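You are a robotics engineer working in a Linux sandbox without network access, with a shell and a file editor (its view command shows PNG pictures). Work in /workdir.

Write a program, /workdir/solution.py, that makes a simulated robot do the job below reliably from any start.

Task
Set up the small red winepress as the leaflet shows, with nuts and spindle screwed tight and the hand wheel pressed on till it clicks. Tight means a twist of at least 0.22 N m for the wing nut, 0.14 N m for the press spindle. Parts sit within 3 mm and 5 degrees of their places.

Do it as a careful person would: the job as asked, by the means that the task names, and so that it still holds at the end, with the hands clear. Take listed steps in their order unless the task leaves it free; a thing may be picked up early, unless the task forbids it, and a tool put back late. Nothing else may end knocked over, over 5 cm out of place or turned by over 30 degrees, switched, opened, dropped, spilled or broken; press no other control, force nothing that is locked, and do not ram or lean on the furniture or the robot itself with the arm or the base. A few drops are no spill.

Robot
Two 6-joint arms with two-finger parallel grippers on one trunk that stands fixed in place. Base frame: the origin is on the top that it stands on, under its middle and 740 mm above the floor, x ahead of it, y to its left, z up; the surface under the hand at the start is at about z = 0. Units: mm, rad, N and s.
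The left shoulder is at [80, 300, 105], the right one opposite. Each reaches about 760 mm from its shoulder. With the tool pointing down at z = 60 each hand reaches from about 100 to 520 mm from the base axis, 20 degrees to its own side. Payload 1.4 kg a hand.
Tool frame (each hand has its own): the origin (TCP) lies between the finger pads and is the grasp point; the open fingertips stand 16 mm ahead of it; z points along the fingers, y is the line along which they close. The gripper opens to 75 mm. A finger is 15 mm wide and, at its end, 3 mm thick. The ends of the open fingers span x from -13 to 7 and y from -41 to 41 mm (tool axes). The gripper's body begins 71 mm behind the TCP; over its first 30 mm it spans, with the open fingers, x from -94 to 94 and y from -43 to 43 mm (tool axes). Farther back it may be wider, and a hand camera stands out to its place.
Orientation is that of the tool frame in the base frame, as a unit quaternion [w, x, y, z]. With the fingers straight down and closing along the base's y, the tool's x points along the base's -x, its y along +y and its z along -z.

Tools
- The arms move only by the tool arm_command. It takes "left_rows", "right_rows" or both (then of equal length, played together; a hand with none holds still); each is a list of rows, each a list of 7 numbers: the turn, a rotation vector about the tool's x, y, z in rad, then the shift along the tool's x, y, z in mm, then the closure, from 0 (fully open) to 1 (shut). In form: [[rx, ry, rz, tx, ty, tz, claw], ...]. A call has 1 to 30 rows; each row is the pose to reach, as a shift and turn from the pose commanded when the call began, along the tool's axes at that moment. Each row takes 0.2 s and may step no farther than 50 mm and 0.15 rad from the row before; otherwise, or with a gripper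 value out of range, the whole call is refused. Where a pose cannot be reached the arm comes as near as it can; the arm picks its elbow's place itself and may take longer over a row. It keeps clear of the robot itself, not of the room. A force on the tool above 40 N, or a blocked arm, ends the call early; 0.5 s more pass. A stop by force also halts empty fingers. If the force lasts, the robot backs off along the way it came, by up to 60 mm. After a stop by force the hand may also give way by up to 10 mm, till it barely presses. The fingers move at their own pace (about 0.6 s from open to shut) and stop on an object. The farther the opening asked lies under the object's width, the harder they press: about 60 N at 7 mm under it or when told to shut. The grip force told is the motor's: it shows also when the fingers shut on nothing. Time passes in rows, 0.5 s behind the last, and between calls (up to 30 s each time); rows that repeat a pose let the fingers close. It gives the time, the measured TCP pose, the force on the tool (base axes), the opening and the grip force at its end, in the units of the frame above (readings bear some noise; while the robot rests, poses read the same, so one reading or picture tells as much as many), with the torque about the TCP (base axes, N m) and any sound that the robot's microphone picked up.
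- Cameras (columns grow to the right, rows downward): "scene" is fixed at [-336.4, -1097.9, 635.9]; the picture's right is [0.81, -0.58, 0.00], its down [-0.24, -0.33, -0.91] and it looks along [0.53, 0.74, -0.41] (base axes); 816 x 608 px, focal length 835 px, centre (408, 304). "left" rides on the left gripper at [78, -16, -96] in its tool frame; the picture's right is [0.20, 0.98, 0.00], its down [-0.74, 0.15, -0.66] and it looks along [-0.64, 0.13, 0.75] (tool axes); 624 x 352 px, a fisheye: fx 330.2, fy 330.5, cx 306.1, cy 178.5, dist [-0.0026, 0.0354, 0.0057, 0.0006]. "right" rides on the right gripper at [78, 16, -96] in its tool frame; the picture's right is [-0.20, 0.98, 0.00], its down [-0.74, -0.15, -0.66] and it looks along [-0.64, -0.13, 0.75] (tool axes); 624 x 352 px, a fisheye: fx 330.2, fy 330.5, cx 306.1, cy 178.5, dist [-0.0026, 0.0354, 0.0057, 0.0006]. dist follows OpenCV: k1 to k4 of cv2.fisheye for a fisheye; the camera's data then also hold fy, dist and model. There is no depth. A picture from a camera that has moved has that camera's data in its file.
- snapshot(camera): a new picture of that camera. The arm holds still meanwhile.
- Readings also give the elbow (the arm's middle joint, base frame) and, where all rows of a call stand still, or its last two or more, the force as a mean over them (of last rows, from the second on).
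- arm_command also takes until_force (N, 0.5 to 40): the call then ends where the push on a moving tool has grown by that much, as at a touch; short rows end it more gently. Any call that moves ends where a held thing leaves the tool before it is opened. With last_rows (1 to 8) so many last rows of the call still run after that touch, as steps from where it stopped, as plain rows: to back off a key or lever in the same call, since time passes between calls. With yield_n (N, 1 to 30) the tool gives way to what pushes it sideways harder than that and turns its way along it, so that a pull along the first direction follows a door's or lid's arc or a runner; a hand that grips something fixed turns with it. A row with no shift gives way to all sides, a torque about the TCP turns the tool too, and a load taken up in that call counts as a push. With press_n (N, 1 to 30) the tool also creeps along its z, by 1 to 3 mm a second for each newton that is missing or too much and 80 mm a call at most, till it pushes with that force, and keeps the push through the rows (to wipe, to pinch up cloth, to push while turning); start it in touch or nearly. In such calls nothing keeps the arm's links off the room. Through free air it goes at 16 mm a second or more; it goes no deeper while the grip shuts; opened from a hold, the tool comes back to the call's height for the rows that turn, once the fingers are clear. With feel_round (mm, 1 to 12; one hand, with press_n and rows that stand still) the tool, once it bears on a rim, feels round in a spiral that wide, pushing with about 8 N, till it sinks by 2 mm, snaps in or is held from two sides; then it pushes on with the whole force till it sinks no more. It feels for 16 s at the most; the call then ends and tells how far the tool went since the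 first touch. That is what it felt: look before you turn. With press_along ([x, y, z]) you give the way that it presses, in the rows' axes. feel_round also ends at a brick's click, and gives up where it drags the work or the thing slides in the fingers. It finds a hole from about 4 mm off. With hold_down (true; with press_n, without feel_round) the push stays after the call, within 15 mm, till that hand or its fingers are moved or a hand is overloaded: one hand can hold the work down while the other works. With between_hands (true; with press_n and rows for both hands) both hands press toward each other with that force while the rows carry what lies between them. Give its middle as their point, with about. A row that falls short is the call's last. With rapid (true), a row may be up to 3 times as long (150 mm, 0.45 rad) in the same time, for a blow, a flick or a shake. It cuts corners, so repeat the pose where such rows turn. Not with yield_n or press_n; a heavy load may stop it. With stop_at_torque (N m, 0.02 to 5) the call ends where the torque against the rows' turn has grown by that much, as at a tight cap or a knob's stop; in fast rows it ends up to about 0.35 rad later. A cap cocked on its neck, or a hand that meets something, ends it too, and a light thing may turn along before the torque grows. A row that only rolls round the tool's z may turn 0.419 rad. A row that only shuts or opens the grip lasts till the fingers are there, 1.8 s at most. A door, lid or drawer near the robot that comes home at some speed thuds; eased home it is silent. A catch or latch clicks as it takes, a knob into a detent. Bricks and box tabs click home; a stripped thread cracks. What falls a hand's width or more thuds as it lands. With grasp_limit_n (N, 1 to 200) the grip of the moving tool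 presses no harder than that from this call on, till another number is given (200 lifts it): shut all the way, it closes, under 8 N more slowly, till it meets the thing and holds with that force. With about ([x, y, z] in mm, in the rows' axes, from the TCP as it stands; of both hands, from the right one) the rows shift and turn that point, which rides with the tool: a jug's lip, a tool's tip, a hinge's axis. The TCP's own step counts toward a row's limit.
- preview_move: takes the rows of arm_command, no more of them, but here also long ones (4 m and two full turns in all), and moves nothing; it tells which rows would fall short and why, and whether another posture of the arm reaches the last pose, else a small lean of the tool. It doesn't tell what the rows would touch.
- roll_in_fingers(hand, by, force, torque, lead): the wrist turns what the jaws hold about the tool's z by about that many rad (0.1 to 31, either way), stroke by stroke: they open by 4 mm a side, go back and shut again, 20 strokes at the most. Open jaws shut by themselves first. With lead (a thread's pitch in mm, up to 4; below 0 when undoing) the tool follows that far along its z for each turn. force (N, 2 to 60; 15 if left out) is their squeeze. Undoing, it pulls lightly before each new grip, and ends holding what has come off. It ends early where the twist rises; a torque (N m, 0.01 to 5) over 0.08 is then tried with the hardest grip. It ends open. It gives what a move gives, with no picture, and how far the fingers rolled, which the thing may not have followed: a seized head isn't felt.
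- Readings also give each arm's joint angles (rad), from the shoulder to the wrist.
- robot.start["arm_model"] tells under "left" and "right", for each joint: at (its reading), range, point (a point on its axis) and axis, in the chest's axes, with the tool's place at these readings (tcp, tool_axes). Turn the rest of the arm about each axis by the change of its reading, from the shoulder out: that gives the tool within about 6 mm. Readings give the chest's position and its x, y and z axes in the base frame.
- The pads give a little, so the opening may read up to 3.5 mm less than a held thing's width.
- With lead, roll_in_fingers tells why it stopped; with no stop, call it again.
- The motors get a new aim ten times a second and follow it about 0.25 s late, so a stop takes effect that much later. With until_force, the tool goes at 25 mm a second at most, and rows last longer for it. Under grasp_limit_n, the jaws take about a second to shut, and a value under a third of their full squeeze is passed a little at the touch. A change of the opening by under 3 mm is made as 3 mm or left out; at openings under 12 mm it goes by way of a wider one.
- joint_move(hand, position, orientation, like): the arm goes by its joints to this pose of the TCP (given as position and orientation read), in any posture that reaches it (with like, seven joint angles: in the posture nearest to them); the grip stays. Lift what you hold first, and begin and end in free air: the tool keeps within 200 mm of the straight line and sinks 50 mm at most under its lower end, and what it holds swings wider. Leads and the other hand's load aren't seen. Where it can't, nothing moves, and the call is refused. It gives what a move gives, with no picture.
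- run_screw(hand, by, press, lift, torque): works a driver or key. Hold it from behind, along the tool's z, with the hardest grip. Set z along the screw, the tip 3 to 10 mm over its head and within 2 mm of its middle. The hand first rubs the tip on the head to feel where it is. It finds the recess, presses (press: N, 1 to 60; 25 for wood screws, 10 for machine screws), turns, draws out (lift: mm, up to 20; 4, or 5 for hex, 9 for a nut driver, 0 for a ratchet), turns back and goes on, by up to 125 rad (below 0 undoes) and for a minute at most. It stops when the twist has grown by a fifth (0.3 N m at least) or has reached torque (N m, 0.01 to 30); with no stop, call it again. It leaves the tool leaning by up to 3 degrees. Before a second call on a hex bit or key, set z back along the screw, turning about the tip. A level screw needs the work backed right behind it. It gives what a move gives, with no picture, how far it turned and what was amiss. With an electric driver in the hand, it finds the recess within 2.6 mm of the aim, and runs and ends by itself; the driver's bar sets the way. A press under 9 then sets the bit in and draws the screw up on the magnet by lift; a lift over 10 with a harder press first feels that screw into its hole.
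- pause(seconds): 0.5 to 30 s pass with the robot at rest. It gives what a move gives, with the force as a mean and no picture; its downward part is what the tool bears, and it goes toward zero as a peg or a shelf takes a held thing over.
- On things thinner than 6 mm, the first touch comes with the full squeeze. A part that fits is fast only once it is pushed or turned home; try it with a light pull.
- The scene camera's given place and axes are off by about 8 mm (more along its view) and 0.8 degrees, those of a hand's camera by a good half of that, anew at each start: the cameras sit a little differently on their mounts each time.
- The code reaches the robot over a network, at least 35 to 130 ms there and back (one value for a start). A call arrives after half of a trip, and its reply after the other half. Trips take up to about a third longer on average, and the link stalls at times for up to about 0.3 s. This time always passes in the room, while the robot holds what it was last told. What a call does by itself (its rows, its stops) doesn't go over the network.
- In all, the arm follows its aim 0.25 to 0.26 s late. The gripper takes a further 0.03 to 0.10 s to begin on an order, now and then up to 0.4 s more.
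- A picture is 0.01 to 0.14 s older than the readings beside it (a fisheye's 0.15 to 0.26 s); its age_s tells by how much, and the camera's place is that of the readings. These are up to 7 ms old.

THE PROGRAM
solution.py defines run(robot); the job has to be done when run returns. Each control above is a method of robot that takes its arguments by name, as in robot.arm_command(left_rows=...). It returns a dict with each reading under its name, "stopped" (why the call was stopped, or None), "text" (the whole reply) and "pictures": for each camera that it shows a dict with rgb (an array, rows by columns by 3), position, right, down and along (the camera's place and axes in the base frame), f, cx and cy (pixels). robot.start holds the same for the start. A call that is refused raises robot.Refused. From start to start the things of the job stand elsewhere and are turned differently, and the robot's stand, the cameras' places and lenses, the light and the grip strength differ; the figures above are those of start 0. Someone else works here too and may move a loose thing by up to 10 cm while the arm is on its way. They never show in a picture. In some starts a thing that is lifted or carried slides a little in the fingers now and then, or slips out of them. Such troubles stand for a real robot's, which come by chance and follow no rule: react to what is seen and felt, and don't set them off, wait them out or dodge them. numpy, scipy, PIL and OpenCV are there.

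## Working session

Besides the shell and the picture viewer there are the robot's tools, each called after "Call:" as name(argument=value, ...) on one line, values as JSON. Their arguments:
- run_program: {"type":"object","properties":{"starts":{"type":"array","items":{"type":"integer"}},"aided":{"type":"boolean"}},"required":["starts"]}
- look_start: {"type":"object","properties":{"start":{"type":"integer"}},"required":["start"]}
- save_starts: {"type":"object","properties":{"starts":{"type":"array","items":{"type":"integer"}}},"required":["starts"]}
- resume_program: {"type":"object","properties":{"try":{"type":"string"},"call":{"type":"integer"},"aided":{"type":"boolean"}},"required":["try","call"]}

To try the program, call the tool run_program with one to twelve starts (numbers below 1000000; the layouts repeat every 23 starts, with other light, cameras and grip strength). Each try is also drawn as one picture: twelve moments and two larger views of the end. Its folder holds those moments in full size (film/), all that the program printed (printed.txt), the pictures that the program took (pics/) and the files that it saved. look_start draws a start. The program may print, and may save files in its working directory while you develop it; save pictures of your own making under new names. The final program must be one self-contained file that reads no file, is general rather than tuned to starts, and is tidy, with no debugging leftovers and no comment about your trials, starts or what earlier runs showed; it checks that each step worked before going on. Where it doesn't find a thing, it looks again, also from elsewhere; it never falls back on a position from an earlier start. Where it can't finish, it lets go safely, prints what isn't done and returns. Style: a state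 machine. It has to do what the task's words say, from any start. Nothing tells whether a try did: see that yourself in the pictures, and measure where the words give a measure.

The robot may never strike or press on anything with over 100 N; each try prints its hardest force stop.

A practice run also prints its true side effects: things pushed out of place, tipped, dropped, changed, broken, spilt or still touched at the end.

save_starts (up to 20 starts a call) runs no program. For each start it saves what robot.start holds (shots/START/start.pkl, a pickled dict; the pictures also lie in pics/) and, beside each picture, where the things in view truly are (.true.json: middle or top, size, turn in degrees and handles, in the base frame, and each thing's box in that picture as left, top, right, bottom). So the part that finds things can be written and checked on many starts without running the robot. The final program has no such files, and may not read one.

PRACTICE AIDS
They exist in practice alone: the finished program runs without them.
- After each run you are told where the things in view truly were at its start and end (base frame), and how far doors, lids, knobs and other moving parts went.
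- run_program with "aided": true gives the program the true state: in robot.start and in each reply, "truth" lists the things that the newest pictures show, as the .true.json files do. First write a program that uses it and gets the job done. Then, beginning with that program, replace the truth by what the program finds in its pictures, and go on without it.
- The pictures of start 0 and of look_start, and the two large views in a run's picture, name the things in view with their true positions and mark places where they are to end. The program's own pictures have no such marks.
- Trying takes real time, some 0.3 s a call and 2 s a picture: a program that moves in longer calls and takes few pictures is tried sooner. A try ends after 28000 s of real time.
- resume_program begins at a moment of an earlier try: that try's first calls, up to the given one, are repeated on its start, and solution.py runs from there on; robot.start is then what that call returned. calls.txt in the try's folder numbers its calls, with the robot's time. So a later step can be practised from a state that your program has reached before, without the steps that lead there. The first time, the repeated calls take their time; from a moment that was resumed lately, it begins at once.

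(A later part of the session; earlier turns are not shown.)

```bash
cd /workdir && cat src/85_hands.py
```

```text
# ---------------------------------------------------------------------------
# What one hand does: taking, fitting, screwing, pressing and letting go
# ---------------------------------------------------------------------------

MOVED_ON_TABLE = np.array([5, 5, 0.2, 0.002, 0.002, 0.1])
LEANING = np.array([0, 0, 0, 0.04, 0.04, 0])
IN_HAND = np.array([0.8, 0.25, 0.8, 0.006, 0.008, 0.01])
SLID_IN_HAND = np.array([1, 1, 4, 0.015, 0.015, 0.02])
SLIDES = shift(z=-np.arange(5, 21, 5))
LET_GO = np.array([1, 1, 1, 0.015, 0.015, 0.025])
ON_THREAD = np.array([0.2, 0.2, 0.3, 0.003, 0.003, 0.03])
PLAY = np.array([0.3, 0.3, 0.05, 0.001, 0.001, 0.005])
ROW_STEP = np.array([1, 1, 1, 0.02, 0.02, 0.03, 0.4])
SPIRAL = [key(0, np.sqrt(k) * np.array([np.cos(2.4 * k), np.sin(2.4 * k)])) for k in range(10)]
SWING = 0.55
TABLE = types.SimpleNamespace(pose=np.eye(4))


def bearing(pose):
    return heading(pose[:3, 1]) - np.pi / 2


def convincing(thing):
    """The support that a picture has to give a thing; less for one that was found again after a miss."""
    return CONVINCING * 0.8 ** len(thing.missed_at)


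class Hand(Pilot):
    def __init__(self, scene, arm):
        super().__init__(scene, arm)
        self.hold = self.grasped = None
        self.tried = []

    def pinch(self, hold):
        return self.arm.pose @ inv(hold.pose) @ hold.pinch

    def move_to(self, pose, speed=8, free=True):
        self.arm.follow(within_limits(self.arm.straight(pose), 0.015), speed, free)

    def settle_at(self, pose, tolerance, point=ORIGIN, swing=1.0):
        """Works off what the friction has left between a point of the tool and where the pose wants it."""
        for _ in range(4):
            if norm((apply(self.arm.pose, point) - apply(pose, point)) * [1, 1, 0.5]) < tolerance:
                break
            self.arm.settle(within_limits(self.arm.tool.joints_for(pose), 0.015), point, swing)

    def try_posture(self, pose):
        """Travels to a pose. The posture is noted, so that a step that has to be redone is done differently."""
        self.tried.append(self.arm.tool.joints_for(pose))
        self.travel(self.tried[-1])

    def inspect(self, thing, doubt, instead=None, as_wanted=lambda: True):
        """Looks at a thing, also from elsewhere unless it shows as wanted, and tells whether it was seen."""
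        sights, seen = [], False
        while True:
            turned = thing.pose @ spins(12)[1:6] if thing.kind == "nut" and thing.seated else ()
            shown = self.scene.examine(self.arm, thing, doubt, instead=instead, others=turned) > convincing(thing)
            if shown and as_wanted():
                return True
            sights.append(unit(thing.middle - self.arm.eye.pose[:3, 3]))
            seen, q = seen or shown, self.viewpoint(thing.middle, 190, 50, sights) if len(sights) < 3 else None
            if q is None:
                return seen
            self.travel(q)

    def look_round(self, point, distance, count):
        """Pictures of the table round a point, from several sides."""
        pictures = []
        self.withdraw()
        self.arm.grip(FULL_OPENING)
        for pitch, hidden_too in zip((75, 60, 60, 60) * 2, [False] * 4 + [True] * 4):
            sights = [unit(point - picture.eye.pose[:3, 3]) for picture in pictures]
            q = self.viewpoint(point, distance, pitch, sights, hidden_too) if len(pictures) < count else None
            if q is not None:
                self.travel(q)
                pictures.append(self.scene.search_picture(self.arm))
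        return pictures

    def look_everywhere(self):
        pictures = []
        for q, opening in zip(mirrored(SURVEY, self.arm.side), SURVEY_OPENINGS):
            if self.room(q[None], FULL_OPENING)[0] > WIDE - 6:
                self.arm.grip(opening)
                self.travel(q)
                pictures.append(self.scene.search_picture(self.arm))
        self.park()
        return pictures

    def approach(self, thing, twin, hold):
        """Goes down to a thing with open fingers, unless a picture on the way shows its place without it."""
        arm = self.arm
        grasp = thing.pose @ twin @ hold.pose
        top = apply(thing.pose, thing.shape.ends.reshape(-1, 3))[:, 2].max()
        doubt, least = MOVED_ON_TABLE + LEANING * (thing.parent is not None), 0.77 * convincing(thing)
        arm.grip(hold.opening)
        self.try_posture(shift(z=top + 40 - grasp[2, 3]) @ grasp)
        if 0 < self.scene.examine(arm, thing, doubt) < least:
            return False
        self.move_to(shift(z=14) @ thing.pose @ twin @ hold.pose, 10)
        return not 0 < self.scene.examine(arm, thing, doubt / 3) < least

    def take(self, thing, twin, hold):
        """Pinches a thing and lifts it, out of its seat the way it came; tells whether the pinch was good."""
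        arm, part = self.arm, PARTS[thing.kind]
        pose, base = thing.pose @ twin, self.scene.one(part.base)
        lifts = part.entry[::-1, :3] @ base.pose[:3, :3].T if thing.parent is base else [part.lift * UP]
        self.move_to(pose @ hold.pose, 5)
        self.settle_at(pose @ hold.pose, 1.6, FINGERTIP, 0.75)
        if hold.sink:
            rows = arm.tool.joints_for(descent(*-hold.sink * np.linspace(0, 1.5, 12).clip(0, 1)) @ pose @ hold.pose)
            arm.bear(rows, FINGERTIP, np.linspace(-1, 1.5, 12).clip(0), SWING * np.linspace(1, 0, 12))
        else:
            arm.relax()
        off = six_vector(inv(pose @ hold.pinch) @ self.pinch(hold))
        arm.grip(0, part.force)
        if not hold.fits(arm.opening):
            arm.grip(hold.opening)
            return False
        self.hold, arm.held, arm.emptied = hold, thing, False
        thing.missed_at, thing.ruled_out = [], []
        thing.put(self.pinch(hold) @ inv(hold.pinch @ motion(off * [1, 0, 1, 0, 1, 0])), IN_HAND, arm.tool, self.pinch(hold))
        self.grasped = thing.local.value
        arm.friction.expect_load(part.weight, apply(thing.local.value, thing.shape.middle))
        for lifted in shift(*np.transpose(lifts)) @ arm.pose:
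            self.move_to(lifted, 6)
        self.look_at_load()
        return True

    def has_load(self):
        return self.arm.opening > 2.5 and not self.arm.emptied

    def look_at_load(self):
        if not self.has_load():
            raise Trouble(f"the {self.arm.held.kind} has slipped out of the fingers")
        pinch = shift(*self.pinch(self.hold)[:3, 3])
        self.scene.examine(self.arm, self.arm.held, SLID_IN_HAND, pinch, self.arm.pose @ self.grasped, SLIDES @ self.arm.held.pose)

    def tool_pose(self, pose):
        """Where the tool is when its load has this pose."""
        return pose @ inv(self.arm.held.local.value)

    def guide(self, berth, start, keys):
        """Aims the load from one key to the next; the soft arm yields to what it touches."""
        keys = np.r_[[start], keys]
        counts = (np.abs(np.diff(keys, axis=0)) / ROW_STEP).max(1).astype(int) + 1
        rows = [np.linspace(a, b, n + 1)[1:] for a, b, n in zip(keys, keys[1:], counts)]
        rows = np.concatenate(rows + [keys[-1:]] * 6)
        swings = SWING * np.minimum(1, np.arange(len(rows))[::-1] / 6)
        q = self.arm.tool.joints_for(self.tool_pose(berth.pose(rows)))
        self.arm.bear(q, self.arm.held.local.value[:3, 3], rows[:, 6], swings)
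        if not self.hold.fits(self.arm.opening):
            self.arm.emptied = True
            raise Trouble(f"the {self.arm.held.kind} was pushed out of the fingers")

    def line_up(self, berth, place):
        thing = self.arm.held
        self.move_to(self.tool_pose(berth.pose(place)), 4)
        berth.base.loosen(PLAY)
        self.look_at_load()
        if not self.hold.fits(self.arm.opening):
            raise Trouble(f"the {thing.kind} has turned in the fingers")
        self.settle_at(self.tool_pose(berth.pose(place)), 0.8, thing.local.value[:3, 3])

    def try_seat(self, berth, start, aim, allowance):
        """One try to get the load from `start` to where it is let go; its height may read high by `allowance`."""
        thing = self.arm.held
        part = PARTS[thing.kind]
        last = start + aim
        self.line_up(berth, last)
        if len(part.catch):
            self.guide(berth, last, part.catch + aim)
            if berth.offset(thing)[1] > part.caught + allowance:
                return False
            aim = key(0, berth.place(thing)[:2])
            last = part.catch[-1] + aim
        self.guide(berth, last, part.home + aim)
        aside, above, _ = berth.offset(thing)
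        return above < part.deep and (part.stride > 0 or aside < 1.1)

    def insert(self, berth):
        """Carries the load to its seat and tries, aiming a little differently each time, till it is in."""
        arm, part = self.arm, PARTS[self.arm.held.kind]
        self.try_posture(self.tool_pose(berth.pose(part.entry[0])))
        self.look_at_load()
        for place in part.entry[1:-1]:
            self.move_to(self.tool_pose(berth.pose(place)), 6)
        start = part.entry[-1]
        for tries, aim in enumerate(SPIRAL):
            if self.try_seat(berth, start, aim * part.stride, min(0.3 * tries, 1.2)):
                return
            arm.relax()
            height = berth.offset(arm.held)[1]
            start = key(max(start[2], height + 3))
            self.move_to(shift(z=start[2] - height) @ arm.pose, 4, False)
        for place in part.entry[-2::-1]:
            self.move_to(self.tool_pose(berth.pose(place)), 6)
        raise Trouble(f"the {arm.held.kind} doesn't go into its seat")

    def fall(self, spots):
        """How far above some spots on the table the load has to be let go, because the hand is in the way."""
        return (self.dip(self.tool_pose(spots), self.hold.opening) - 1).clip(0, 20)

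    def set_down(self, spot):
        thing, over = self.arm.held, shift(z=self.fall(spot)) @ spot
        self.try_posture(self.tool_pose(shift(z=18) @ over))
        self.look_at_load()
        self.move_to(self.tool_pose(shift(z=4) @ over), 4, False)
        place = shift(*over[:3, 3])
        self.guide(Berth(TABLE, place, inv(place) @ over), key(4), [key(-1), key(-1, down=0.5)])
        self.let_go(None)
        thing.put(shift(*(thing.pose - spot)[:2, 3]) @ spot, ON_TABLE)

    def let_go(self, parent):
        arm, thing = self.arm, self.arm.held
        arm.friction.expect_load(0.0)
        arm.relax()
        thing.put(thing.pose, LET_GO, parent)
        arm.held = None
        arm.grip(min(FULL_OPENING, arm.opening + 9))

    def drag(self, thing, hooked, pull):
        """Draws a thing over the table with the shut fingertips."""
        arm, before = self.arm, thing.middle
        arm.grip(0, 10)
        self.try_posture(shift(z=25) @ hooked)
        self.scene.examine(arm, thing, MOVED_ON_TABLE)
        hooked = shift(*(thing.middle - before)[:2]) @ hooked
        self.move_to(shift(z=10) @ hooked, 5)
        self.settle_at(shift(z=10) @ hooked, 2, FINGER_EDGE)
        self.move_to(hooked, 4, False)
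        self.move_to(shift(*pull + 8 * unit(pull)) @ hooked, 6, False)
        arm.relax()
        self.move_to(shift(*25 * UP - 6 * unit(pull)) @ arm.pose, 6, False)
        thing.put(shift(*pull) @ thing.pose, ON_TABLE)

    def press(self, wheel, thumb):
        """Presses two fingertips on the wheel's web, harder and harder, till it has clicked and sinks no more."""
        arm = self.arm
        arm.grip(THUMB_OPENING)
        self.travel(arm.tool.joints_for(shift(*apply(wheel.pose, (WEB_TOP + 14) * UP)) @ thumb))
        self.scene.examine(arm, wheel, LET_GO)
        pose = shift(*apply(wheel.pose, WEB_TOP * UP)) @ thumb
        self.move_to(shift(z=8) @ pose, 4)
        self.settle_at(shift(z=8) @ pose, 1, FINGER_EDGE)
        self.move_to(shift(z=-2) @ pose, 3, False)
        rows, forces = np.tile(arm.tool.joints_for(shift(z=-2) @ pose), (5, 1)), np.zeros(5)
        for force in CLICK_FORCES:
            forces, height = np.linspace(forces[-1], force, 6)[1:], arm.pose[2, 3]
            arm.bear(rows, FINGER_EDGE, forces)
            if arm.clicked and force > 25 and height - arm.pose[2, 3] < 2 or norm((arm.pose - pose)[:2, 3]) > 8:
                break
        arm.bear(rows, FINGER_EDGE, np.linspace(forces[-1], 0, 5))
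        self.move_to(shift(z=16) @ pose, 6, False)


class Screwing:
    """Turns a part on its thread, stroke by stroke, between the bearings `high` and `low`."""

    def __init__(self, thing, hand, grips, low, high):
        self.thing, self.hand, self.arm, self.thread = thing, hand, hand.arm, THREADS[thing.kind]
        self.grips, self.low, self.high = grips, low, high
        self.grip, self.strokes, self.snug, self.mark = None, 0, False, self.thread.tight

    axis = property(lambda self: shift(*self.thing.pose[:3, 3]))
    bearing = property(lambda self: self.low + (bearing(self.arm.pose) - self.low + 0.6) % (2 * np.pi) - 0.6)

    def take_hold(self):
        """Goes back round the part with open fingers, and pinches it as far back as it allows."""
        arm, hand, thread = self.arm, self.hand, self.thread
        period = 2 * np.pi / len(thread.twins)
        yaw = heading(self.thing.pose[:, 0])
        starts = [self.high - (self.high - yaw - (pinch.azimuth - 90) * DEG) % period for pinch in thread.pinches]
        grip, start = int(np.argmax(starts)), max(starts)
        arm.grip(thread.opening)
        arm.fix_aim()
        if self.grip is None:
            hand.travel(arm.tool.joints_for(shift(z=20) @ self.axis @ turn(2, start) @ self.grips[grip]))
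        else:
            part = np.linspace(0, 1, 12)[1:]
            way = turn(2, self.bearing + part * (start - self.bearing)) @ between(*self.grips[[self.grip, grip]], part)
            arm.follow(arm.tool.joints_for(self.axis @ way), 42)
        if self.grip is None or self.strokes % 3 == 0 or self.snug:
            hand.scene.examine(arm, self.thing, 3 * ON_THREAD)
        pose = self.axis @ turn(2, start) @ self.grips[grip]
        if norm((arm.pose - pose)[:3, 3]) > 5:
            hand.move_to(pose, 5)
        hand.settle_at(pose, 2.2)
        arm.relax()
        arm.grip(0, thread.force)
        self.grip, self.strokes = grip, self.strokes + 1
        if not max(0.5, thread.pinches[grip].width - 6) < arm.opening < thread.pinches[grip].width + 4:
            raise Trouble(f"the fingers closed to {arm.opening:.0f} mm on the {self.thing.kind}")
        self.held_at, self.held = self.bearing, (arm.pose, self.thing.pose)

    def screwed(self, angles):
        """The motion of the part when it is turned on from where it was pinched."""
        origin = self.held[1][:3, 3]
        return shift(z=-angles * self.thread.lead / (2 * np.pi)) @ about(origin, turn(2, -angles))

    def postures(self, angles):
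        return self.arm.tool.joints_for(self.screwed(angles) @ self.held[0])

    def turn_through(self, rows, **options):
        try:
            self.arm.send(self.arm.lead_for(np.r_[rows, rows[-1:]]), **options)
        finally:
            self.thing.put(self.screwed(self.held_at - self.bearing) @ self.held[1], ON_THREAD, self.thing.parent)

    def run_down(self):
        """A whole stroke, unless the part comes snug on the way."""
        rows = paced(self.postures(np.linspace(0, self.held_at - self.low, 30)), 33)
        try:
            self.turn_through(rows, stop_at_torque=self.thread.snug)
        except Trouble:
            if "torque" not in str(self.arm.reply["stopped"]):
                raise
            self.snug = True
        self.snug |= self.arm.twist > self.thread.snug

    def tighten(self):
        """Turns on in small steps, and tells whether the twist has reached its mark.

        The mark has a reserve over the twist that is asked for, part of which is given up if the grip keeps slipping.
        """
        arm, opening, twists = self.arm, self.arm.opening, [0.0]
        for angle in np.arange(self.held_at - self.bearing, self.held_at - self.low + 0.05, 4 * DEG)[1:]:
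            self.turn_through(self.postures(angle - np.array([2, 0]) * DEG))
            twists.append(arm.twist)
            if twists[-1] > self.mark * (1 if twists[-2] > 0.7 * self.mark else 1.5):
                return True
            strained = sum(twist > 0.6 * self.thread.snug for twist in twists)
            if abs(arm.opening - opening) > 2 or strained >= self.thread.steps[self.grip]:
                break
        if len(twists) > 1:
            self.snug = max(twists) > 0.6 * self.thread.snug
        if max(twists) > max(0.7 * self.mark, twists[-1]):
            self.mark = max(0.94 * self.mark, 0.8 * self.thread.tight)
        return False

    def let_go(self):
        self.arm.relax()
        self.arm.grip(self.thread.opening)
        self.arm.fix_aim()
        self.hand.withdraw()
```

```bash
cd /workdir && cat src/70_scene.py src/75_paths.py
```

```text
# ---------------------------------------------------------------------------
# The scene: both arms and all things, kept up to date from pictures
# ---------------------------------------------------------------------------

# Postures of the left arm (mirrored for the right) whose pictures cover its side of the table.
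SURVEY = np.array([
    [1.3, -0.15, 1.5, 1.4, 0.7, -1.9], [1.1, 0.2, 1.35, 1.3, 0.95, -1.85], [1.05, -0.35, 1.85, 1.4, 0.95, -1.85],
    [0.05, -0.1, 1.55, 1.25, 0.8, -1.8], [-0.35, 0.1, 1.25, 1.3, 0.45, -1.8], [-0.2, -0.4, 1.55, 1.45, 0, 0],
    [-0.35, -0.2, 1.55, 1.45, -0.8, 1.85], [0.25, -0.1, 1.65, 1.3, -0.85, 1.8], [-0.3, -0.55, 1.85, 1.45, -0.9, 1.8]])
SURVEY_OPENINGS = (75, 15, 45, 15, 15, 75, 15, 30, 15)
PARK = np.array([0.6, -0.5, 1.6, 1.35, 0, 0])
FINDING_ORDER = ("press", "ring", "hoop", "yoke", "rack", "block", "plunger", "wheel", "beaker", "parcel", "spindle", "nut")
ON_TABLE = np.array([1, 1, 0.02, 2e-4, 2e-4, 0.02])
TUMBLED = np.array([2, 2, 2, 0.04, 0.04, 0.04])
ALIKE_UPSIDE_DOWN = ("ring", "parcel", "stave", "yoke", "wheel")
CONVINCING, DOUBTFUL = 0.62, 0.45
COARSE_TO_FINE = ((12, 5), (8, 2.5), (4, 1.3), (3, 0.8))


def mirrored(q, side):
    return q * [side, 1, 1, 1, side, side]


class Sighting:
    """A shape that is fixed to a frame, as one picture shows it."""

    def __init__(self, picture, frame, shape, screens, reach, offset=np.eye(4)):
        self.picture, self.frame, self.offset = picture, frame, offset
        self.edges = Edges(picture, shape, self.pose, screens, reach)

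    @property
    def pose(self):
        return inv(self.picture.eye.pose) @ self.frame.pose @ self.offset

    def term(self, blur):
        T, G = self.frame.relative(self.picture.eye)
        return (adjoint(inv(self.offset)) @ G, *self.edges.pull(T @ self.offset, blur))


class Scene:
    def __init__(self, robot):
        self.belief = Belief()
        self.arms = [Arm(robot, self.belief, hand) for hand in ("left", "right")]
        counts = dict.fromkeys(SHAPES, 1) | {"stave": 8, "nut": 2}
        self.things = [Thing(self.belief, kind) for kind, count in counts.items() for _ in range(count)]
        self.press, self.bench, self.searching = self.one("press"), None, False
        for stave, place in zip(self.all("stave"), RACK_PLACES):
            stave.put(place, [0.4, 0.4, 0.1, 0.002, 0.002, 0.01], self.one("rack"))

    def all(self, kind):
        return [thing for thing in self.things if thing.kind == kind]

    def one(self, kind):
        return self.all(kind)[0]

    def fit(self, sightings, schedule):
        """Updates the belief from the sightings that `sightings(reach)` makes, coarse to fine."""
        def rounds():
            for reach, blur in schedule:
                seen = [sighting for sighting in sightings(reach) if sighting.edges.count > 3]
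                for _ in range(3):
                    yield [sighting.term(blur) for sighting in seen]
        self.belief.update(rounds())

    def sightings(self, pictures, things, reach):
        known = [thing for thing in self.things if thing.known]
        poses = np.array([thing.pose for thing in known])
        for picture in pictures:
            seen = inv(picture.eye.pose) @ poses
            middles = np.array([apply(T, thing.shape.middle) for T, thing in zip(seen, known)])
            cones = cone(middles, [thing.shape.radius for thing in known])
            for k, thing in enumerate(known):
                if thing in things and angle_between(middles[k], UP) < 1.0 + cones[k]:
                    near = np.flatnonzero(angle_between(middles, middles[k]) < cones + cones[k])
                    screens = [apply(seen[j], known[j].shape.triangles) for j in near if j != k]
                    yield Sighting(picture, thing, thing.shape, [picture.gripper] + screens, reach)

    def finger_sightings(self, pictures, reach):
        for picture, side in itertools.product(pictures, (1, -1)):
            others = np.r_[GRIPPER_BODY.triangles, THICK_FINGERS[-side].triangles - [0, side * picture.opening / 2, 0]]
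            screens = [apply(inv(picture.eye.local.value), others)]
            yield Sighting(picture, picture.eye.parent, FINGERS[side], screens, reach, shift(y=side * picture.opening / 2))

    def survey(self):
        """Takes pictures from above with both hands. Each keeps the arm's slack at its moment."""
        for arm in self.arms:
            arm.fix_aim()
            part = np.linspace(0, 1, 9)[1:]
            lean = turn(2, arm.q[0]) @ turn(1, -0.55 * part) @ turn(2, -arm.q[0])
            lift = shift(z=(270 - arm.pose[2, 3]) * part) @ about(arm.pose[:3, 3], lean) @ arm.pose
            arm.follow(np.r_[arm.tool.joints_for(lift), [mirrored(PARK, arm.side)]])
        pictures = []
        for arm in self.arms:
            for q, opening in zip(mirrored(SURVEY, arm.side), SURVEY_OPENINGS):
                arm.claw = 1 - opening / FULL_OPENING
                arm.follow(np.linspace(arm.q, q, 30))
                tool = Tool(arm.tool.parent, arm.side, arm.tool.errors, self.belief.add(np.zeros(6), SLACK), arm.q)
                pictures.append(arm.snapshot(Frame(self.belief, tool, arm.eye.local)))
            arm.follow(np.linspace(arm.q, mirrored(PARK, arm.side), 30))
        return pictures

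    def find_mount(self, arm, pictures):
        """Tries the camera all round its given place, and keeps the place from which the fingers fit best."""
        seen = list(self.finger_sightings([picture for picture in pictures if picture.wood is arm.wood], 30))
        moves = shift(*lattice(span(8, 1), span(8, 1), span(12, 2)).T)
        scores = sum(sighting.edges.agreement(inv(moves) @ sighting.pose, 2).sum(1) for sighting in seen)
        arm.eye.local.value = arm.eye.local.value @ moves[scores.argmax()]

    def calibrate(self, pictures):
        """Finds the arms' errors from the fingers, from shared features and from the table's plane."""
        for arm in self.arms:
            self.find_mount(arm, pictures)
        self.fit(lambda reach: self.finger_sightings(pictures, reach), COARSE_TO_FINE[1:])
        for picture in pictures:
            picture.place_gripper()
        features = {picture: picture.features() for picture in pictures}
        overlaps = [Overlap(a, b, features) for a, b in itertools.combinations(pictures, 2)]
        overlaps = [overlap for overlap in overlaps if overlap.rays.shape[1] >= 8]
        self.belief.update([overlap.term(blur) for overlap in overlaps] for blur in (30, 20, 12, 8, 5, 3, 2, 1, 1))
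        table = table_plane(pictures)
        for arm in self.arms:
            arm.tool.parent.local.value = inv(table) @ arm.tool.parent.pose
        ahead = level_grid((120, -150), (500, 150), 10).reshape(-1, 3)
        for arm in self.arms:
            own = [(picture, apply(inv(picture.eye.pose), ahead)) for picture in pictures if picture.wood is arm.wood]
            seen = [picture.tints_at(points[picture.shows(points, [picture.gripper])]) for picture, points in own]
            arm.wood[:] = np.median(np.concatenate(seen), 0)
        return overlaps

    def take_stock(self):
        """Surveys the table, calibrates both arms and finds the things."""
        lasting = len(self.belief.unknowns)
        pictures = self.survey()
        overlaps = self.calibrate(pictures)
        top = TopView(pictures, AREA)
        self.bench = Bench(top)
        sheet = find_leaflet(np.concatenate([overlap.points() for overlap in overlaps]))
        if sheet is not None:
            self.one("leaflet").put(sheet, ON_TABLE * [2, 2, 1, 1, 1, 0.5])
        for kind in FINDING_ORDER:
            for thing in self.all(kind):
                self.locate(thing, top)
        self.fit(lambda reach: self.sightings(pictures, self.parts(), reach), COARSE_TO_FINE[2:])
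        self.belief.drop_after(lasting)

    def parts(self):
        return [thing for thing in self.things if thing.known and thing.kind != "leaflet"]

    def support(self, picture, thing):
        """How well the picture bears out a thing's outline, against what is usual; 0 if it hardly shows it."""
        for sighting in self.sightings([picture], [thing], 3):
            if sighting.edges.count > 12:
                return sighting.edges.agreement(sighting.pose, 0.9).mean() / USUAL_SUPPORT[thing.kind]
        return 0.0

    def examine(self, arm, thing, doubt, frame=None, instead=None, others=()):
        """Fits the scene to a new picture and tells how well it bears the thing out.

        The fit is tried with the thing as it was, shifted by `doubt`, at `instead` and at each of the `others`;
        if none of these convinces, also with the arm farther off. A thing that no fit finds is left as it was.
        """
        picture, eye = arm.snapshot(), arm.eye.pose[:3, 3]
        near = [other for other in self.parts() if other is thing or norm(other.middle - eye) < 200 + other.shape.radius]
        before = self.belief.save()

        def attempt(scale, handicap, pose=None, wide=False):
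            self.belief.restore(before)
            if pose is not None:
                thing.local.value = thing.local.value @ inv(thing.pose) @ pose
            thing.loosen(scale * doubt, frame)
            self.belief.loosen(arm.tool.slack, 3 * SLACK * wide)
            thing.root.loosen(3 * ON_TABLE * (wide and thing.root is not thing))
            self.fit(lambda reach: self.sightings([picture], near, reach), ((26, 10),) * wide + COARSE_TO_FINE)
            support = self.support(picture, thing)
            return support - handicap, support, self.belief.save()

        outcomes = [attempt(0.1, 0), attempt(1, 0.1)] + ([] if instead is None else [attempt(0.3, -0.03, instead)])
        outcomes += [attempt(0.5, 0.07, pose) for pose in others]
        if max(outcome[1] for outcome in outcomes) < CONVINCING + 0.15:
            outcomes += [attempt(0.1, 0.1, instead, True), attempt(2.5, 0.15, None, True)]
        _, support, state = max(outcomes, key=lambda outcome: outcome[0])
        self.belief.restore(state if support > DOUBTFUL else before)
        if support <= DOUBTFUL:
            near = [other for other in near if other is not thing]
            self.fit(lambda reach: self.sightings([picture], near, reach), COARSE_TO_FINE)
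        return support

    def search_picture(self, arm):
        """A picture with the robot and the outlines of the known things blotted out. It keeps its camera's place."""
        picture, before = arm.snapshot(), self.belief.save()
        self.fit(lambda reach: self.sightings([picture], self.parts(), reach), COARSE_TO_FINE)
        into, known = inv(arm.eye.pose), [thing for thing in self.things if thing.known]
        outlines = [sighting.edges for sighting in self.sightings([picture], known, 1) if sighting.edges.count]
        balls = np.concatenate([other.balls()[:-3 if other is arm else None] for other in self.arms])
        picture.blot(outlines, apply(into, balls[:, :3]), balls[:, 3])
        picture.screens = [(apply(into, thing.middle), thing.shape.radius, apply(into @ thing.pose, thing.shape.triangles))
                           for thing in known]
        picture.eye = types.SimpleNamespace(pose=arm.eye.pose, local=arm.eye.local)
        self.belief.restore(before)
        return picture

    def gaps(self, points):
        """How far points are from the table and the things."""
        return np.minimum(self.distance(points, 60), points[..., 2])

    def on_bench(self, thing, points):
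        """Which points are over the part of the table on which a thing may be."""
        leaflet = self.one("leaflet")
        sheet = apply(inv(leaflet.pose), points * [1, 1, 0])
        usable = (self.bench.inset(points) > (-70 if thing.missed_at else -30)) & (stand_distance(points) > 3)
        return usable & ~(leaflet.found & (sheet[..., 0] > 0) & (np.abs(sheet[..., 1]) < 230))

    def resting_guesses(self, thing, top, rests, count):
        """The best fits to a top view of a thing that rests on the free table."""
        staves = [stave.local.value for stave in self.all("stave") if stave.parent is thing and stave.found]
        shape = make_rack(staves) if thing.kind == "rack" else thing.shape
        allowed = self.on_bench(thing, top.grid) & (self.distance(top.grid + 4 * UP, 10) > 3)

        def overlap(pose):
            return -self.distance(apply(pose, shape.skin), 20).min()

        found = [pair for rest, period in rests for pair in top.candidates(thing.kind, shape, rest, period, allowed, count)]
        poses = [pose for score, pose in sorted(found, key=lambda pair: -pair[0]) if score > 0 and overlap(pose) < 8]
        guesses = [Guess(thing.kind, shape, pose, top.pictures) for pose in poses[:count]]
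        return [guess for guess in guesses if overlap(guess.pose) < 5]

    def tumbled_guesses(self, thing, pictures, area, count):
        """The best fits of a part that may lean on other things or lie on top of them."""
        swarm = Swarm(thing.kind, pictures)
        points = (level_grid(*area, 5)[:, :, None] + np.arange(4, 200, 5)[:, None] * UP).reshape(-1, 3)
        points = points[swarm.colour(points) > 0.3]
        gaps = self.gaps(points)
        points = points[(gaps > 1) & (gaps < 2 * thing.shape.radius) & self.on_bench(thing, points)]
        found = [pair for flock in swarm.flocks(points, count) for pair in swarm.climb(flock, self.gaps)]
        found.sort(key=lambda pair: -pair[0])
        for pose in distinct([pose for _, pose in found], thing.shape)[:count]:
            guess = Guess(thing.kind, thing.shape, pose, pictures, True)
            gaps = np.sort(self.gaps(apply(guess.pose, thing.shape.skin)))
            guess.support -= 0.15 * (gaps[0] > 10 or gaps[15] < -5 or gaps[90] < 2)
            yield guess
            rest = nearest_rest(thing.kind, guess.pose, PARTS[thing.kind].twins)
            if np.abs(apply(rest - guess.pose, thing.shape.skin)[:, 2]).max() < 7:
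                yield Guess(thing.kind, thing.shape, rest, pictures)

    def accept(self, thing, guess):
        pose = guess.or_reversed().pose
        if thing.kind in ALIKE_UPSIDE_DOWN and pose[2, 2] < 0:
            pose = pose @ upside_down(thing.kind)
        thing.put(pose, TUMBLED if guess.free else 2 * ON_TABLE)
        self.bench.take_in(apply(thing.pose, guess.shape.skin))

    def locate(self, thing, top):
        """Looks for a thing that stands as usual, wherever the table is free."""
        thing.found, count = False, 3 if thing.shape.radius > 50 else 12
        guesses = self.resting_guesses(thing, top, RESTS[thing.kind][:1], count)
        best = max(guesses, key=lambda guess: guess.merit, default=None)
        if best and best.merit > 0.15:
            self.accept(thing, best)

    def leads(self, thing, pictures, area):
        """Guesses at how a lost thing lies in an area, each at another place, the likeliest first."""
        def promise(guess):
            return guess.quality - 0.1 * guess.free

        def misses(guess):
            return sum(norm(guess.middle - place) < 15 for place in thing.missed_at + thing.ruled_out)

        count, leads = 30 if area is AREA else 14, []
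        guesses = self.resting_guesses(thing, TopView(pictures, area), RESTS[thing.kind], count)
        guesses += self.tumbled_guesses(thing, pictures, area, count) if thing.kind in PARTS else []
        for guess in guesses:
            guess.support -= 0.1 * (self.bench.inset(guess.middle) < -5)
        for guess in sorted(guesses, key=promise, reverse=True):
            if guess.quality > 0.25 and all(norm(guess.middle - lead.middle) > 30 for lead in leads):
                leads.append(guess)
        return sorted(leads, key=lambda guess: 0.12 * misses(guess) - promise(guess))

    def distance(self, points, enough, but=()):
        """The distance of points from the things, exact up to `enough`."""
        nearest = np.full(points.shape[:-1], float(enough))
        solids = [(thing.shape, thing.pose) for thing in self.things if thing.known and thing not in but]
        for shape, pose in solids:
            offsets = points - apply(pose, shape.middle)
            near = np.einsum("...i,...i", offsets, offsets) < (shape.radius + enough) ** 2
            if near.any():
                nearest[near] = np.minimum(nearest[near], shape.distance(apply(inv(pose), points[near])))
        return nearest
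# ---------------------------------------------------------------------------
# Paths that keep clear of the table, the things and the robot itself
# ---------------------------------------------------------------------------

WIDE = 28.0
HIGH = np.array([0, -0.35, 1.25, 1.3, 0, 0])
SMALL_SHIFTS = shift(*(9 * unit(lattice((-1, 0, 1), (-1, 0, 1), (0, 1))[np.arange(18) != 8] * 1.0)).T)
SMALL_TURNS = np.concatenate([shift(z=3) @ turn(axis, [-0.08, 0.08]) for axis in range(3)])


def hand_balls(side, opening):
    finger = FINGER_BALLS + [0, opening / 2, 0, 0]
    return np.r_[finger, finger * [1, -1, 1, 1], HAND_BALLS, [CAMERA_BALL * [1, side, 1, 1]]]


def joint_line(a, b):
    return np.linspace(a, b, int(np.abs((b - a) * [2, 2, 2, 1, 1, 0.6]).max() / 0.08) + 2)[1:]


class Pilot:
    """Moves one arm through the scene."""

    def __init__(self, scene, arm):
        self.scene, self.arm = scene, arm
        self.other = next(other for other in scene.arms if other is not arm)
        self.random = np.random.default_rng(0)

    def room(self, q, opening, but=(), grasping=False):
        """The least free space round the arm, and what it carries, in each posture.

        A thing that is being searched for may stand anywhere, so the height over the table counts less then.
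        """
        if len(q) > 200:
            return np.concatenate([self.room(part, opening, but, grasping) for part in np.array_split(q, len(q) // 100)])
        arm, scene = self.arm, self.scene
        hand = hand_balls(arm.side, opening)
        if arm.held and not grasping:
            hand = np.r_[hand, np.c_[apply(arm.held.local.value, arm.held.shape.skin), np.zeros(150)]]
        groups = [(6, hand), (3, LINK_BALLS[3]), (2, LINK_BALLS[2]), (1, LINK_BALLS[1])]
        as_read = links(q, arm.side)
        points, own = (np.concatenate([apply(frames[link], balls[:, :3]) for link, balls in groups], 1)
                       for frames in (arm.tool.frames(q), as_read))
        radii = np.concatenate([balls[:, 3] for _, balls in groups])
        above = points[..., 2] - radii
        if grasping:
            above[:, radii < 1] *= 6
        above = np.minimum(above - scene.bench.height(points), above / (5 if scene.searching else 1))
        coarse = np.flatnonzero((radii[:-3] > 5) | (np.arange(len(radii) - 3) % 5 == 0))
        rooms = [above, scene.distance(points, 80, (*but, arm.held)) - radii, stand_distance(own[:, :-3]) - radii[:-3],
                 UPPER_ARM.distance(apply(inv(as_read[1]), own[:, coarse[:-5]])) - radii[coarse[:-5]]]
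        if not grasping:
            rooms.append(self.room_from_other(points[:, coarse]) - radii[coarse])
        return np.concatenate(rooms, 1).min(1).clip(None, WIDE)

    def dip(self, poses, opening):
        """How far the hand reaches below the table's top in some tool poses."""
        balls = hand_balls(self.arm.side, opening)
        return (balls[:, 3] - poses[..., 2, :3] @ balls[:, :3].T - poses[..., 2, 3:]).max(-1)

    def room_from_other(self, points):
        balls = self.other.balls()
        return (norm(points[..., None, :] - balls[:, :3]) - balls[:, 3]).min(-1)

    def way_out(self, q):
        """Small steps that lead from a posture up and away into wide free space."""
        tool, opening = self.arm.tool, self.arm.opening
        path, room = [q], self.room(q[None], opening)[0]
        while room < WIDE and len(path) < 25:
            pose = tool.pose_at(path[-1])
            moves = np.r_[SMALL_SHIFTS, about(pose[:3, 3], SMALL_TURNS)]
            options = within_limits(tool.joints_for(moves @ pose), 0.03)
            rooms = self.room(options, opening)
            rises = tool.pose_at(options)[:, 2, 3] - pose[2, 3]
            best = np.argmax(rooms + 0.25 * rises - 3 * norm(options - path[-1]))
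            path.append(options[best])
            room = rooms[best]

    def bridge(self, start, goal):
        """The shortest free path over random raised postures; legs are checked as they are needed."""
        opening = self.arm.opening
        needed = min(WIDE - 6, self.room(np.array([start, goal]), opening).min() - 2)
        for scatter in (0.1, 0.25, 0.4):
            nodes = start + self.random.uniform(-0.1, 1.1, (80, 1)) * (goal - start)
            nodes[:, 1:4] += self.random.uniform(0, 1.1, (80, 1)) * (HIGH - nodes)[:, 1:4]
            nodes = within_limits(nodes + self.random.normal(0, scatter, nodes.shape), 0.05)
            nodes = np.r_[[start, goal], nodes[self.room(nodes, opening) >= WIDE]]
            lengths = norm((nodes[:, None] - nodes) * [2, 2, 2, 1, 1, 0.6]) + 0.2
            free = set()
            for _ in range(80):
                _, before = dijkstra(lengths, indices=1, return_predecessors=True)
                stops = [0]
                while before[stops[-1]] >= 0:
                    stops.append(before[stops[-1]])
                legs = list(zip(stops, stops[1:]))
                for i, j in [leg for leg in legs if leg not in free]:
                    if self.room(joint_line(nodes[i], nodes[j]), opening).min() < needed:
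                        lengths[i, j] = lengths[j, i] = 0
                        break
                    free.add((i, j))
                else:
                    if legs:
                        return np.concatenate([joint_line(nodes[i], nodes[j]) for i, j in legs])
                    break
        raise Trouble(f"the {self.arm.hand} arm finds no free path")

    def run(self, path, free=True):
        self.arm.follow(path, np.clip(1.3 * self.room(path, self.arm.opening), 8, 36), free)

    def withdraw(self):
        path = self.way_out(self.arm.q)
        if len(path) > 1:
            self.run(path[1:], False)

    def travel(self, goal):
        """Goes to a posture, by the shortest way if that is no tighter than its ends."""
        arm = self.arm
        goal = within_limits(goal, 0.02)
        if self.room(arm.q[None], arm.opening)[0] < 4:
            self.withdraw()
        path = joint_line(arm.q, goal)
        rooms = self.room(np.r_[[arm.q], path], arm.opening)
        if rooms.min() < min(rooms[0], rooms[-1]) - 1 or (rooms < WIDE - 6).sum() > 5:
            out, back = self.way_out(arm.q), self.way_out(goal)[::-1]
            path = np.r_[out[1:], self.bridge(out[-1], back[0]), back[1:]]
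        self.run(path)

    def viewpoint(self, point, distance, pitch, unlike=(), hidden_too=False):
        """A free posture whose camera sees a point from about `pitch` above, unlike the given directions."""
        arm = self.arm
        azimuth, down, roll, extra = lattice(span(180, 20)[1:], pitch + span(15, 15), span(180, 20)[1:], (0, 60, 140)).T
        sights = shift(*point) @ turn(2, azimuth * DEG) @ turn(1, (90 + down) * DEG) @ shift(z=-distance - extra)
        q = arm.tool.joints_for(sights @ turn(2, roll * DEG) @ turn(0, -0.27) @ inv(arm.eye.local.value))
        cost = 0.3 * norm(q - arm.q) + np.abs(down - pitch) / 30 + extra / 50
        for direction in unlike:
            cost += 3 * np.abs(sights[:, :3, 2] @ direction) ** 2
        order = np.argsort(cost)
        order = order[joint_room(q[order]) > 0.08]
        for chosen in (order[k:k + 30] for k in range(0, len(order), 30)):
            lines = np.linspace(sights[chosen, :3, 3], point + 45 * -sights[chosen, :3, 2], 14, axis=1)
            clear = np.minimum(self.scene.distance(lines, 10, [self.other.held]), self.room_from_other(lines) + 35)
            good = chosen[((clear.min(1) > 3) | hidden_too) & (self.room(q[chosen], arm.opening) > WIDE - 6)]
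            if len(good):
                return q[good[0]]

    def park(self):
        if np.abs(self.arm.q - mirrored(PARK, self.arm.side)).max() > 0.1:
            self.travel(mirrored(PARK, self.arm.side))
```

```bash
cd /workdir && cat src/20_shapes.py; cat dev/m1.py dev/m2.py; cat dev/cfg.json
```

```text
# ---------------------------------------------------------------------------
# Shapes of the parts and of the gripper
# ---------------------------------------------------------------------------

def polygon(radius, z, corners, at=(0, 0)):
    """A level regular polygon. Up to eight corners, the radius is that of its flats."""
    a = (np.arange(corners) + 0.5) * 2 * np.pi / corners
    r = radius / np.cos(np.pi / corners) if corners <= 8 else radius
    return np.c_[at[0] + r * np.cos(a), at[1] + r * np.sin(a), np.full(corners, float(z))]


def rectangle(a, b, z, at=(0, 0)):
    return np.array([(a, b, z), (-a, b, z), (-a, -b, z), (a, -b, z)], float) + [*at, 0]


class Shape:
    """A rigid body: triangles that hide things, edges that show, solids to keep clear of."""

    def __init__(self):
        self.triangles = np.zeros((0, 3, 3))
        self.ends = np.zeros((0, 2, 3))
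        self.normals = np.zeros((0, 2, 3))
        self.sharp = np.zeros(0, bool)
        self.solids = []

    def middle(self):
        return (self.ends.min((0, 1)) + self.ends.max((0, 1))) / 2

    def radius(self):
        return norm(self.ends - self.middle).max()

    def skin(self):
        """Points spread evenly over the surface."""
        a, b, c = np.swapaxes(self.triangles, 0, 1)
        areas = np.cumsum(norm(np.cross(b - a, c - a)))
        faces = np.searchsorted(areas, (np.arange(150) + 0.5) / 150 * areas[-1])
        return np.einsum("pk,pkd->pd", np.random.default_rng(0).dirichlet([1, 1, 1], 150), self.triangles[faces])

    def add_edges(self, a, b, n1, n2, sharp):
        self.ends = np.r_[self.ends, np.stack([a, b], 1)]
        self.normals = np.r_[self.normals, np.stack([n1 + 0 * a, n2 + 0 * a], 1)]
        self.sharp = np.r_[self.sharp, sharp | np.zeros(len(a), bool)]

    def loft(self, rings, closed=False, T=np.eye(4), unseen=()):
        """Skins a stack of rings; the last joins the first if closed, else both get a lid."""
        rings = apply(T, np.array(rings, float))
        if closed:
            low, high = rings, np.roll(rings, -1, 0)
        else:
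            first, last = (0 * ring + ring.mean(0) for ring in rings[[0, -1]])
            low, high = np.r_[[first], rings], np.r_[rings, [last]]
        low_next, high_next = np.roll(low, -1, 1), np.roll(high, -1, 1)
        normals = unit(np.cross(high_next - low, high - low_next))
        faces = np.r_[np.stack([low, low_next, high_next], 2), np.stack([low, high_next, high], 2)]
        faces = faces.reshape(-1, 3, 3)
        areas = norm(np.cross(faces[:, 1] - faces[:, 0], faces[:, 2] - faces[:, 0]))
        self.triangles = np.r_[self.triangles, faces[areas > 1e-6]]
        for k, ring in enumerate(rings):
            n1, n2 = normals[[k - 1, k] if closed else [k, k + 1]]
            if k not in unseen:
                self.add_edges(ring, np.roll(ring, -1, 0), n1, n2, (n1 * n2).sum(1) < 0.85)
        for a, b, n1 in zip(low, high, normals):
            n2 = np.roll(n1, 1, 0)
            if np.ptp(n1, axis=0).max() > 0.05:
                self.add_edges(a, b, n1, n2, (n1 * n2).sum(1) < 0.85)
        return self

    def lathe(self, profile, corners=24, at=(0, 0), closed=False, unseen=()):
        self.loft([polygon(r, z, corners, at) for r, z in profile], closed, unseen=unseen)
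        return self

    def box(self, a, b, z0, z1, at=(0, 0), T=np.eye(4)):
        self.loft([rectangle(a, b, z0, at), rectangle(a, b, z1, at)], T=T)
        return self.brick(a, b, z0, z1, at, T)

    def mark(self, ring, T=np.eye(4)):
        """A line on a face that looks up, such as the rim of a hole."""
        ring = apply(T, ring)
        self.add_edges(ring, np.roll(ring, -1, 0), T[:3, 2], T[:3, 2], True)
        return self

    def stripe(self, ring):
        """A line round an upright wall."""
        ahead = np.roll(ring, -1, 0)
        outward = unit((ring + ahead) * [1, 1, 0])
        self.add_edges(ring, ahead, outward, outward, True)
        return self

    def brick(self, a, b, z0, z1, at=(0, 0), T=np.eye(4)):
        self.solids.append((inv(T @ shift(*at, (z0 + z1) / 2)), np.array([a, b, (z1 - z0) / 2]), None))
        return self

    def tube(self, r0, r1, z0, z1, at=(0, 0)):
        r0 = r0 or -r1
        half = np.array([r1 - r0, z1 - z0]) / 2
        self.solids.append((inv(shift(*at, (z0 + z1) / 2)), half, (r0 + r1) / 2))
        return self

    def distance(self, points):
        """Signed distance of points, in the shape's frame, from its solids."""
        nearest = np.inf
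        for into, half, radius in self.solids:
            p = points @ into[:3, :3].T + into[:3, 3]
            if radius is not None:
                p = np.stack([np.hypot(p[..., 0], p[..., 1]) - radius, p[..., 2]], -1)
            out = np.abs(p) - half
            nearest = np.minimum(nearest, norm(np.maximum(out, 0)) + np.minimum(out.max(-1), 0))
        return nearest


POST_Y, SHOULDER_Z, STUD_TOP = 90.0, 166.3, 192.0
TRAY_FLOOR, PLATE_TOP, BOARD_TOP, WEB_TOP = 56.0, 60.0, 6.0, 9.0
BEAKER_SPOT, SPOT_TOP = (-90.0, -90.0), 7.0
SLOT_RADIUS, RING_HEIGHT, STAVE_LENGTH = 47.4, 22.0, 90.0
HOOP_SKIRT, YOKE_HEIGHT, PLUNGER_HEIGHT, PARCEL_HEIGHT = 13.0, 14.0, 66.0, 36.0
SHANK_LENGTH, HEX_TOP, PEG_TOP = 48.1, 64.2, 78.0
LEAFLET_LEAN = turn(1, -60 * DEG)
RACK_PLACES = [shift(x, y, 6.0) for x in (-64.5, -21.5, 21.5, 64.5) for y in (-29.25, 29.25)]


def make_press():
    press = Shape().lathe([(78, 52), (78, 66), (74, 66), (74, TRAY_FLOOR)], 48)
    press.lathe([(37.4, TRAY_FLOOR), (37.4, PLATE_TOP)], 8)
    press.tube(0, 78, 0, TRAY_FLOOR).tube(74, 78, 52, 66).box(15, 103, 33, 48)
    for y in (-POST_Y, POST_Y):
        press.lathe([(7.4, 48), (7.4, SHOULDER_Z), (4, SHOULDER_Z), (4, STUD_TOP)], 20, (0, y))
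        press.tube(0, 7.4, 48, SHOULDER_Z, (0, y)).tube(0, 4, SHOULDER_Z, STUD_TOP, (0, y))
    press.box(15, 8.6, 51, 63, (93, 0), turn(2, -135 * DEG))
    press.box(96.6, 115.6, 0, BOARD_TOP, (-27, -8))
    for radius in (28.5, 30.5):
        press.mark(polygon(radius, BOARD_TOP, 32, BEAKER_SPOT))
    return press


def make_beaker():
    beaker = Shape().lathe([(20.8, 0), (26, 8.2), (27.1, 40), (23.8, 40), (22, 4)], 32, unseen=(4,))
    return beaker.stripe(polygon(26.8, 30, 32)).stripe(polygon(27, 35.8, 32)).tube(0, 26.5, 0, 40)


def make_ring():
    ring = Shape().lathe([(56.6, 0), (56.6, RING_HEIGHT), (38, RING_HEIGHT), (38, 0)], 8, closed=True)
    for k in range(8):
        ring.mark(rectangle(6.3, 13.3, RING_HEIGHT, (SLOT_RADIUS, 0)), turn(2, k * np.pi / 4))
    return ring.tube(39, 59, 0, RING_HEIGHT)


def make_stave():
    profile = [(2.4, 0), (0, 2.4), (0, STAVE_LENGTH)]
    return Shape().loft([rectangle(6 - bevel, 13 - bevel, z) for bevel, z in profile]).brick(6, 13, 0, STAVE_LENGTH)


def make_hoop():
    profile = [(57.9, 0), (57.9, 17), (42.9, 17), (42.9, HOOP_SKIRT), (54.5, HOOP_SKIRT), (54.5, 0)]
    return Shape().lathe(profile, 8, closed=True, unseen=(3, 4, 5)).tube(44, 60, 0, 17)


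def make_plunger():
    profile = [(36.5, 0), (36.5, 10.9), (13.95, 11.9), (13.95, 63.5), (13.3, 64), (13.85, 64), (13.85, PLUNGER_HEIGHT)]
    return Shape().lathe(profile, 32, unseen=(4, 5)).tube(0, 36.5, 0, 11).tube(0, 14, 0, PLUNGER_HEIGHT)


def make_yoke():
    yoke = Shape().box(104.7, 13.9, 0, YOKE_HEIGHT).mark(polygon(7.9, YOKE_HEIGHT, 16))
    for x in (-POST_Y, POST_Y):
        yoke.mark(polygon(4.9, YOKE_HEIGHT, 16, (x, 0)))
    return yoke


def make_nut():
    nut = Shape().lathe([(8.4, 0), (8.4, 11.1), (4.2, 11.1), (4.2, 0)], 20, closed=True)
    wing = np.array([(7.3, 3), (18.8, 8.4), (18.8, 21.8), (12, 21.8), (7.3, 11.6)])
    for angle in (0, np.pi):
        faces = [np.c_[wing, np.full(5, side)] for side in (-1.8, 1.8)]
        nut.loft(faces, T=turn(2, angle) @ turn(0, np.pi / 2))
    return nut.tube(0, 8.4, 0, 11.1).brick(18.8, 1.8, 7, 21.8)


def make_spindle():
    spindle = Shape().lathe([(6.9, 0), (6.9, SHANK_LENGTH)], 20).tube(0, 7, 0, PEG_TOP)
    spindle.lathe([(13, SHANK_LENGTH), (13, HEX_TOP)], 6).tube(0, 14, SHANK_LENGTH, HEX_TOP)
    return spindle.lathe([(4, HEX_TOP), (4, PEG_TOP - 1)], 20)


def make_wheel():
    profile = [(29, 2), (29, 12), (25, 14), (23, WEB_TOP), (11, WEB_TOP), (9, 14), (5.3, 14), (5.3, 0)]
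    return Shape().lathe(profile, 32, closed=True, unseen=(7,)).tube(0, 29, 0, 13)


def make_rack(stave_places=()):
    rack = Shape().box(85.9, 54, 0, 25.7)
    for place in stave_places:
        rack.box(6, 13, 20, STAVE_LENGTH, T=place)
    return rack


SHAPES = {
    "press": make_press(),
    "ring": make_ring(),
    "hoop": make_hoop(),
    "yoke": make_yoke(),
    "nut": make_nut(),
    "spindle": make_spindle(),
    "wheel": make_wheel(),
    "stave": make_stave(),
    "beaker": make_beaker(),
    "parcel": Shape().lathe([(25.4, 0), (29.1, 7.6), (29.2, 28.4), (25.4, PARCEL_HEIGHT)])
                     .tube(0, 29, 0, PARCEL_HEIGHT),
    "plunger": make_plunger(),
    "block": Shape().box(26.8, 26.8, 0, 34).mark(polygon(8, 34, 16)),
    "rack": make_rack(),
    "leaflet": Shape().box(168, 211, -3, 0, (168, 0), LEAFLET_LEAN).brick(168, 211, -40, 0, (168, 0), LEAFLET_LEAN),
}

FINGER_SECTIONS = ((-71, -65, -8, 4.5, 25), (-60, -65, 7, 5, 25), (-51, -64.8, 6.5, 3.35, 24.4),
                   (-10.5, -28.8, 6.5, 0.8, 7.6), (16, -5.1, 6.5, -0.1, 2.9))


def make_finger(side, sections, grown=0.0):
    """Sections along the tool's z give the finger's back, front, inner and outer faces."""
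    rings = np.array([[(front + grown, outer + grown, z), (0.6 * back if z < 16 else back, outer + grown, z),
                       (back - grown, inner - grown, z), (front + grown, inner - grown, z)]
                      for z, back, front, inner, outer in sections], float) * [1, side, 1]
    rings[-1, :, 2] += grown
    return Shape().loft(rings[:, ::side], unseen=(0,))


FINGERS = {side: make_finger(side, FINGER_SECTIONS[2:]) for side in (1, -1)}
THICK_FINGERS = {side: make_finger(side, FINGER_SECTIONS, 1.5) for side in (1, -1)}
GRIPPER_BODY = Shape().box(45, 70, -100, -62, (-36, 0))


def gripper_triangles(opening):
    fingers = [THICK_FINGERS[side].triangles + [0, side * opening / 2, 0] for side in (1, -1)]
    return np.concatenate([GRIPPER_BODY.triangles, *fingers])


def make_finger_balls():
    """Balls (x, y, z, radius) on the faces of the finger on the +y side, with the gripper shut."""
    sections = np.array(FINGER_SECTIONS)
    balls = []
    for z in (16, 10, 3, -4, -11, -20, -30, -40, -51, -61, -70):
        _, _, front, inner, outer = (np.interp(z, sections[:, 0], column) for column in sections.T)
        back = np.interp(z, (-68, -10.5, 16), (-94, -28.8, -5))
        for x in np.linspace(back, front, int((front - back) / 11) + 2):
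            balls += [(x, y, z, max(0, -z) / 30) for y in (inner, outer)]
    return np.array(balls)


FINGER_BALLS = make_finger_balls()
HAND_BALLS = np.array([(x, y, -80, 17) for x in (-76, -44, -12) for y in (-30, 0, 30)]
                      + [(-44, 0, z, 38) for z in (-110, -140, -170)] + [(20, 0, -118, 14), (50, 0, -108, 14)])
CAMERA_BALL = np.array([82, -16, -101, 23])
LINK_BALLS = {1: np.array([(0, 0, z, 48) for z in (130, 200, 264)]),
              2: np.array([(-30, 0, 25, 48)] + [(-60, 0, z, 36) for z in (70, 115, 160, 205)]),
              3: np.array([(0, 0, 0, 48), (-30, 0, 40, 42), (-58, 0, 74, 42)])}
ARM_BALLS = {0: np.array([(0, 0, 30, 60), (20, 0, 105, 58)]), **LINK_BALLS,
             6: np.array([(0, 0, -20, 60), (-44, 0, -90, 75), (70, 0, -100, 40)])}
UPPER_ARM = Shape().tube(0, 57, -40, 280)


def stand_distance(points):
    """The distance of points from the zones round the trunk and the arms' feet, which the robot won't enter."""
    x, aside, z = points[..., 0], np.abs(np.abs(points[..., 1]) - 300), points[..., 2]
    trunk = norm(points[..., :2]) - np.interp(z, (80, 130), (64, 52))
    feet = np.maximum(np.hypot(x - 60, (aside - 70).clip(0)) - 55, z - 65)
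    return np.minimum(np.minimum(trunk, feet), np.maximum(np.hypot(x - 60, aside) - 58, z - 150))
# peak memory / time of plan and drag at a checkpoint: m1.py RUN ck kind
exec(open('/workdir/dev/load.py').read())
import tracemalloc, resource
job=restore(f'/workdir/runs/{sys.argv[1]}/ck/{int(sys.argv[2]):04d}.pkl')[0]; sc=job.scene; kind=sys.argv[3]
print('rss', resource.getrusage(0).ru_maxrss/1e3)
th=[t for t in sc.all(kind) if not t.seated and t.known][0]
print(th.middle, th.pose[:3,:3], [(t.kind, t.middle.round()) for t in sc.things if t.known and norm(t.middle-th.middle)<200], 'inset', sc.bench.inset(th.middle))
for f in (lambda: job.planner.plan([th], job.todo[kind][0]), lambda: job.planner.drag(th)):
    tracemalloc.start(); t0=time.time(); r=f(); print(r if not isinstance(r,Plan) else (r.cost,r.hand.arm.hand,r.hold.width,r.hold.pitch/DEG,r.spot), time.time()-t0, tracemalloc.get_traced_memory()[1]/1e6); tracemalloc.stop()
print('rss', resource.getrusage(0).ru_maxrss/1e3)
exec(open('/workdir/dev/load.py').read())
job=restore(f'/workdir/runs/{sys.argv[1]}/ck/{int(sys.argv[2]):04d}.pkl')[0]; sc=job.scene; kind=sys.argv[3]
th=[t for t in sc.all(kind) if not t.seated and t.known][0]
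print(th.middle, th.pose[:3,2], [(t.kind, t.middle.round()) for t in sc.things if t.known and norm(t.middle-th.middle)<200], 'room', job.planner.clearance(th, th.pose[None], 30))
print([(l.hand.arm.hand[0], l.hold.width, round(l.hold.pitch/DEG), round(l.cost,1)) for l in job.planner.first_legs(th)])
{"patience": 12, "resume": {}, "drops": {}, "lab": {}, "real": 8000, "labstaves": 4, "labs": {"late": {"yoke": [1], "nut": [1, 2, 4], "spindle": [1, 2], "wheel": [1, 2, 3]}, "early": {"beaker": [1, 2], "ring": [1], "parcel": [1, 2], "stave": [1, 2, 4, 5, 7, 9]}}}
```

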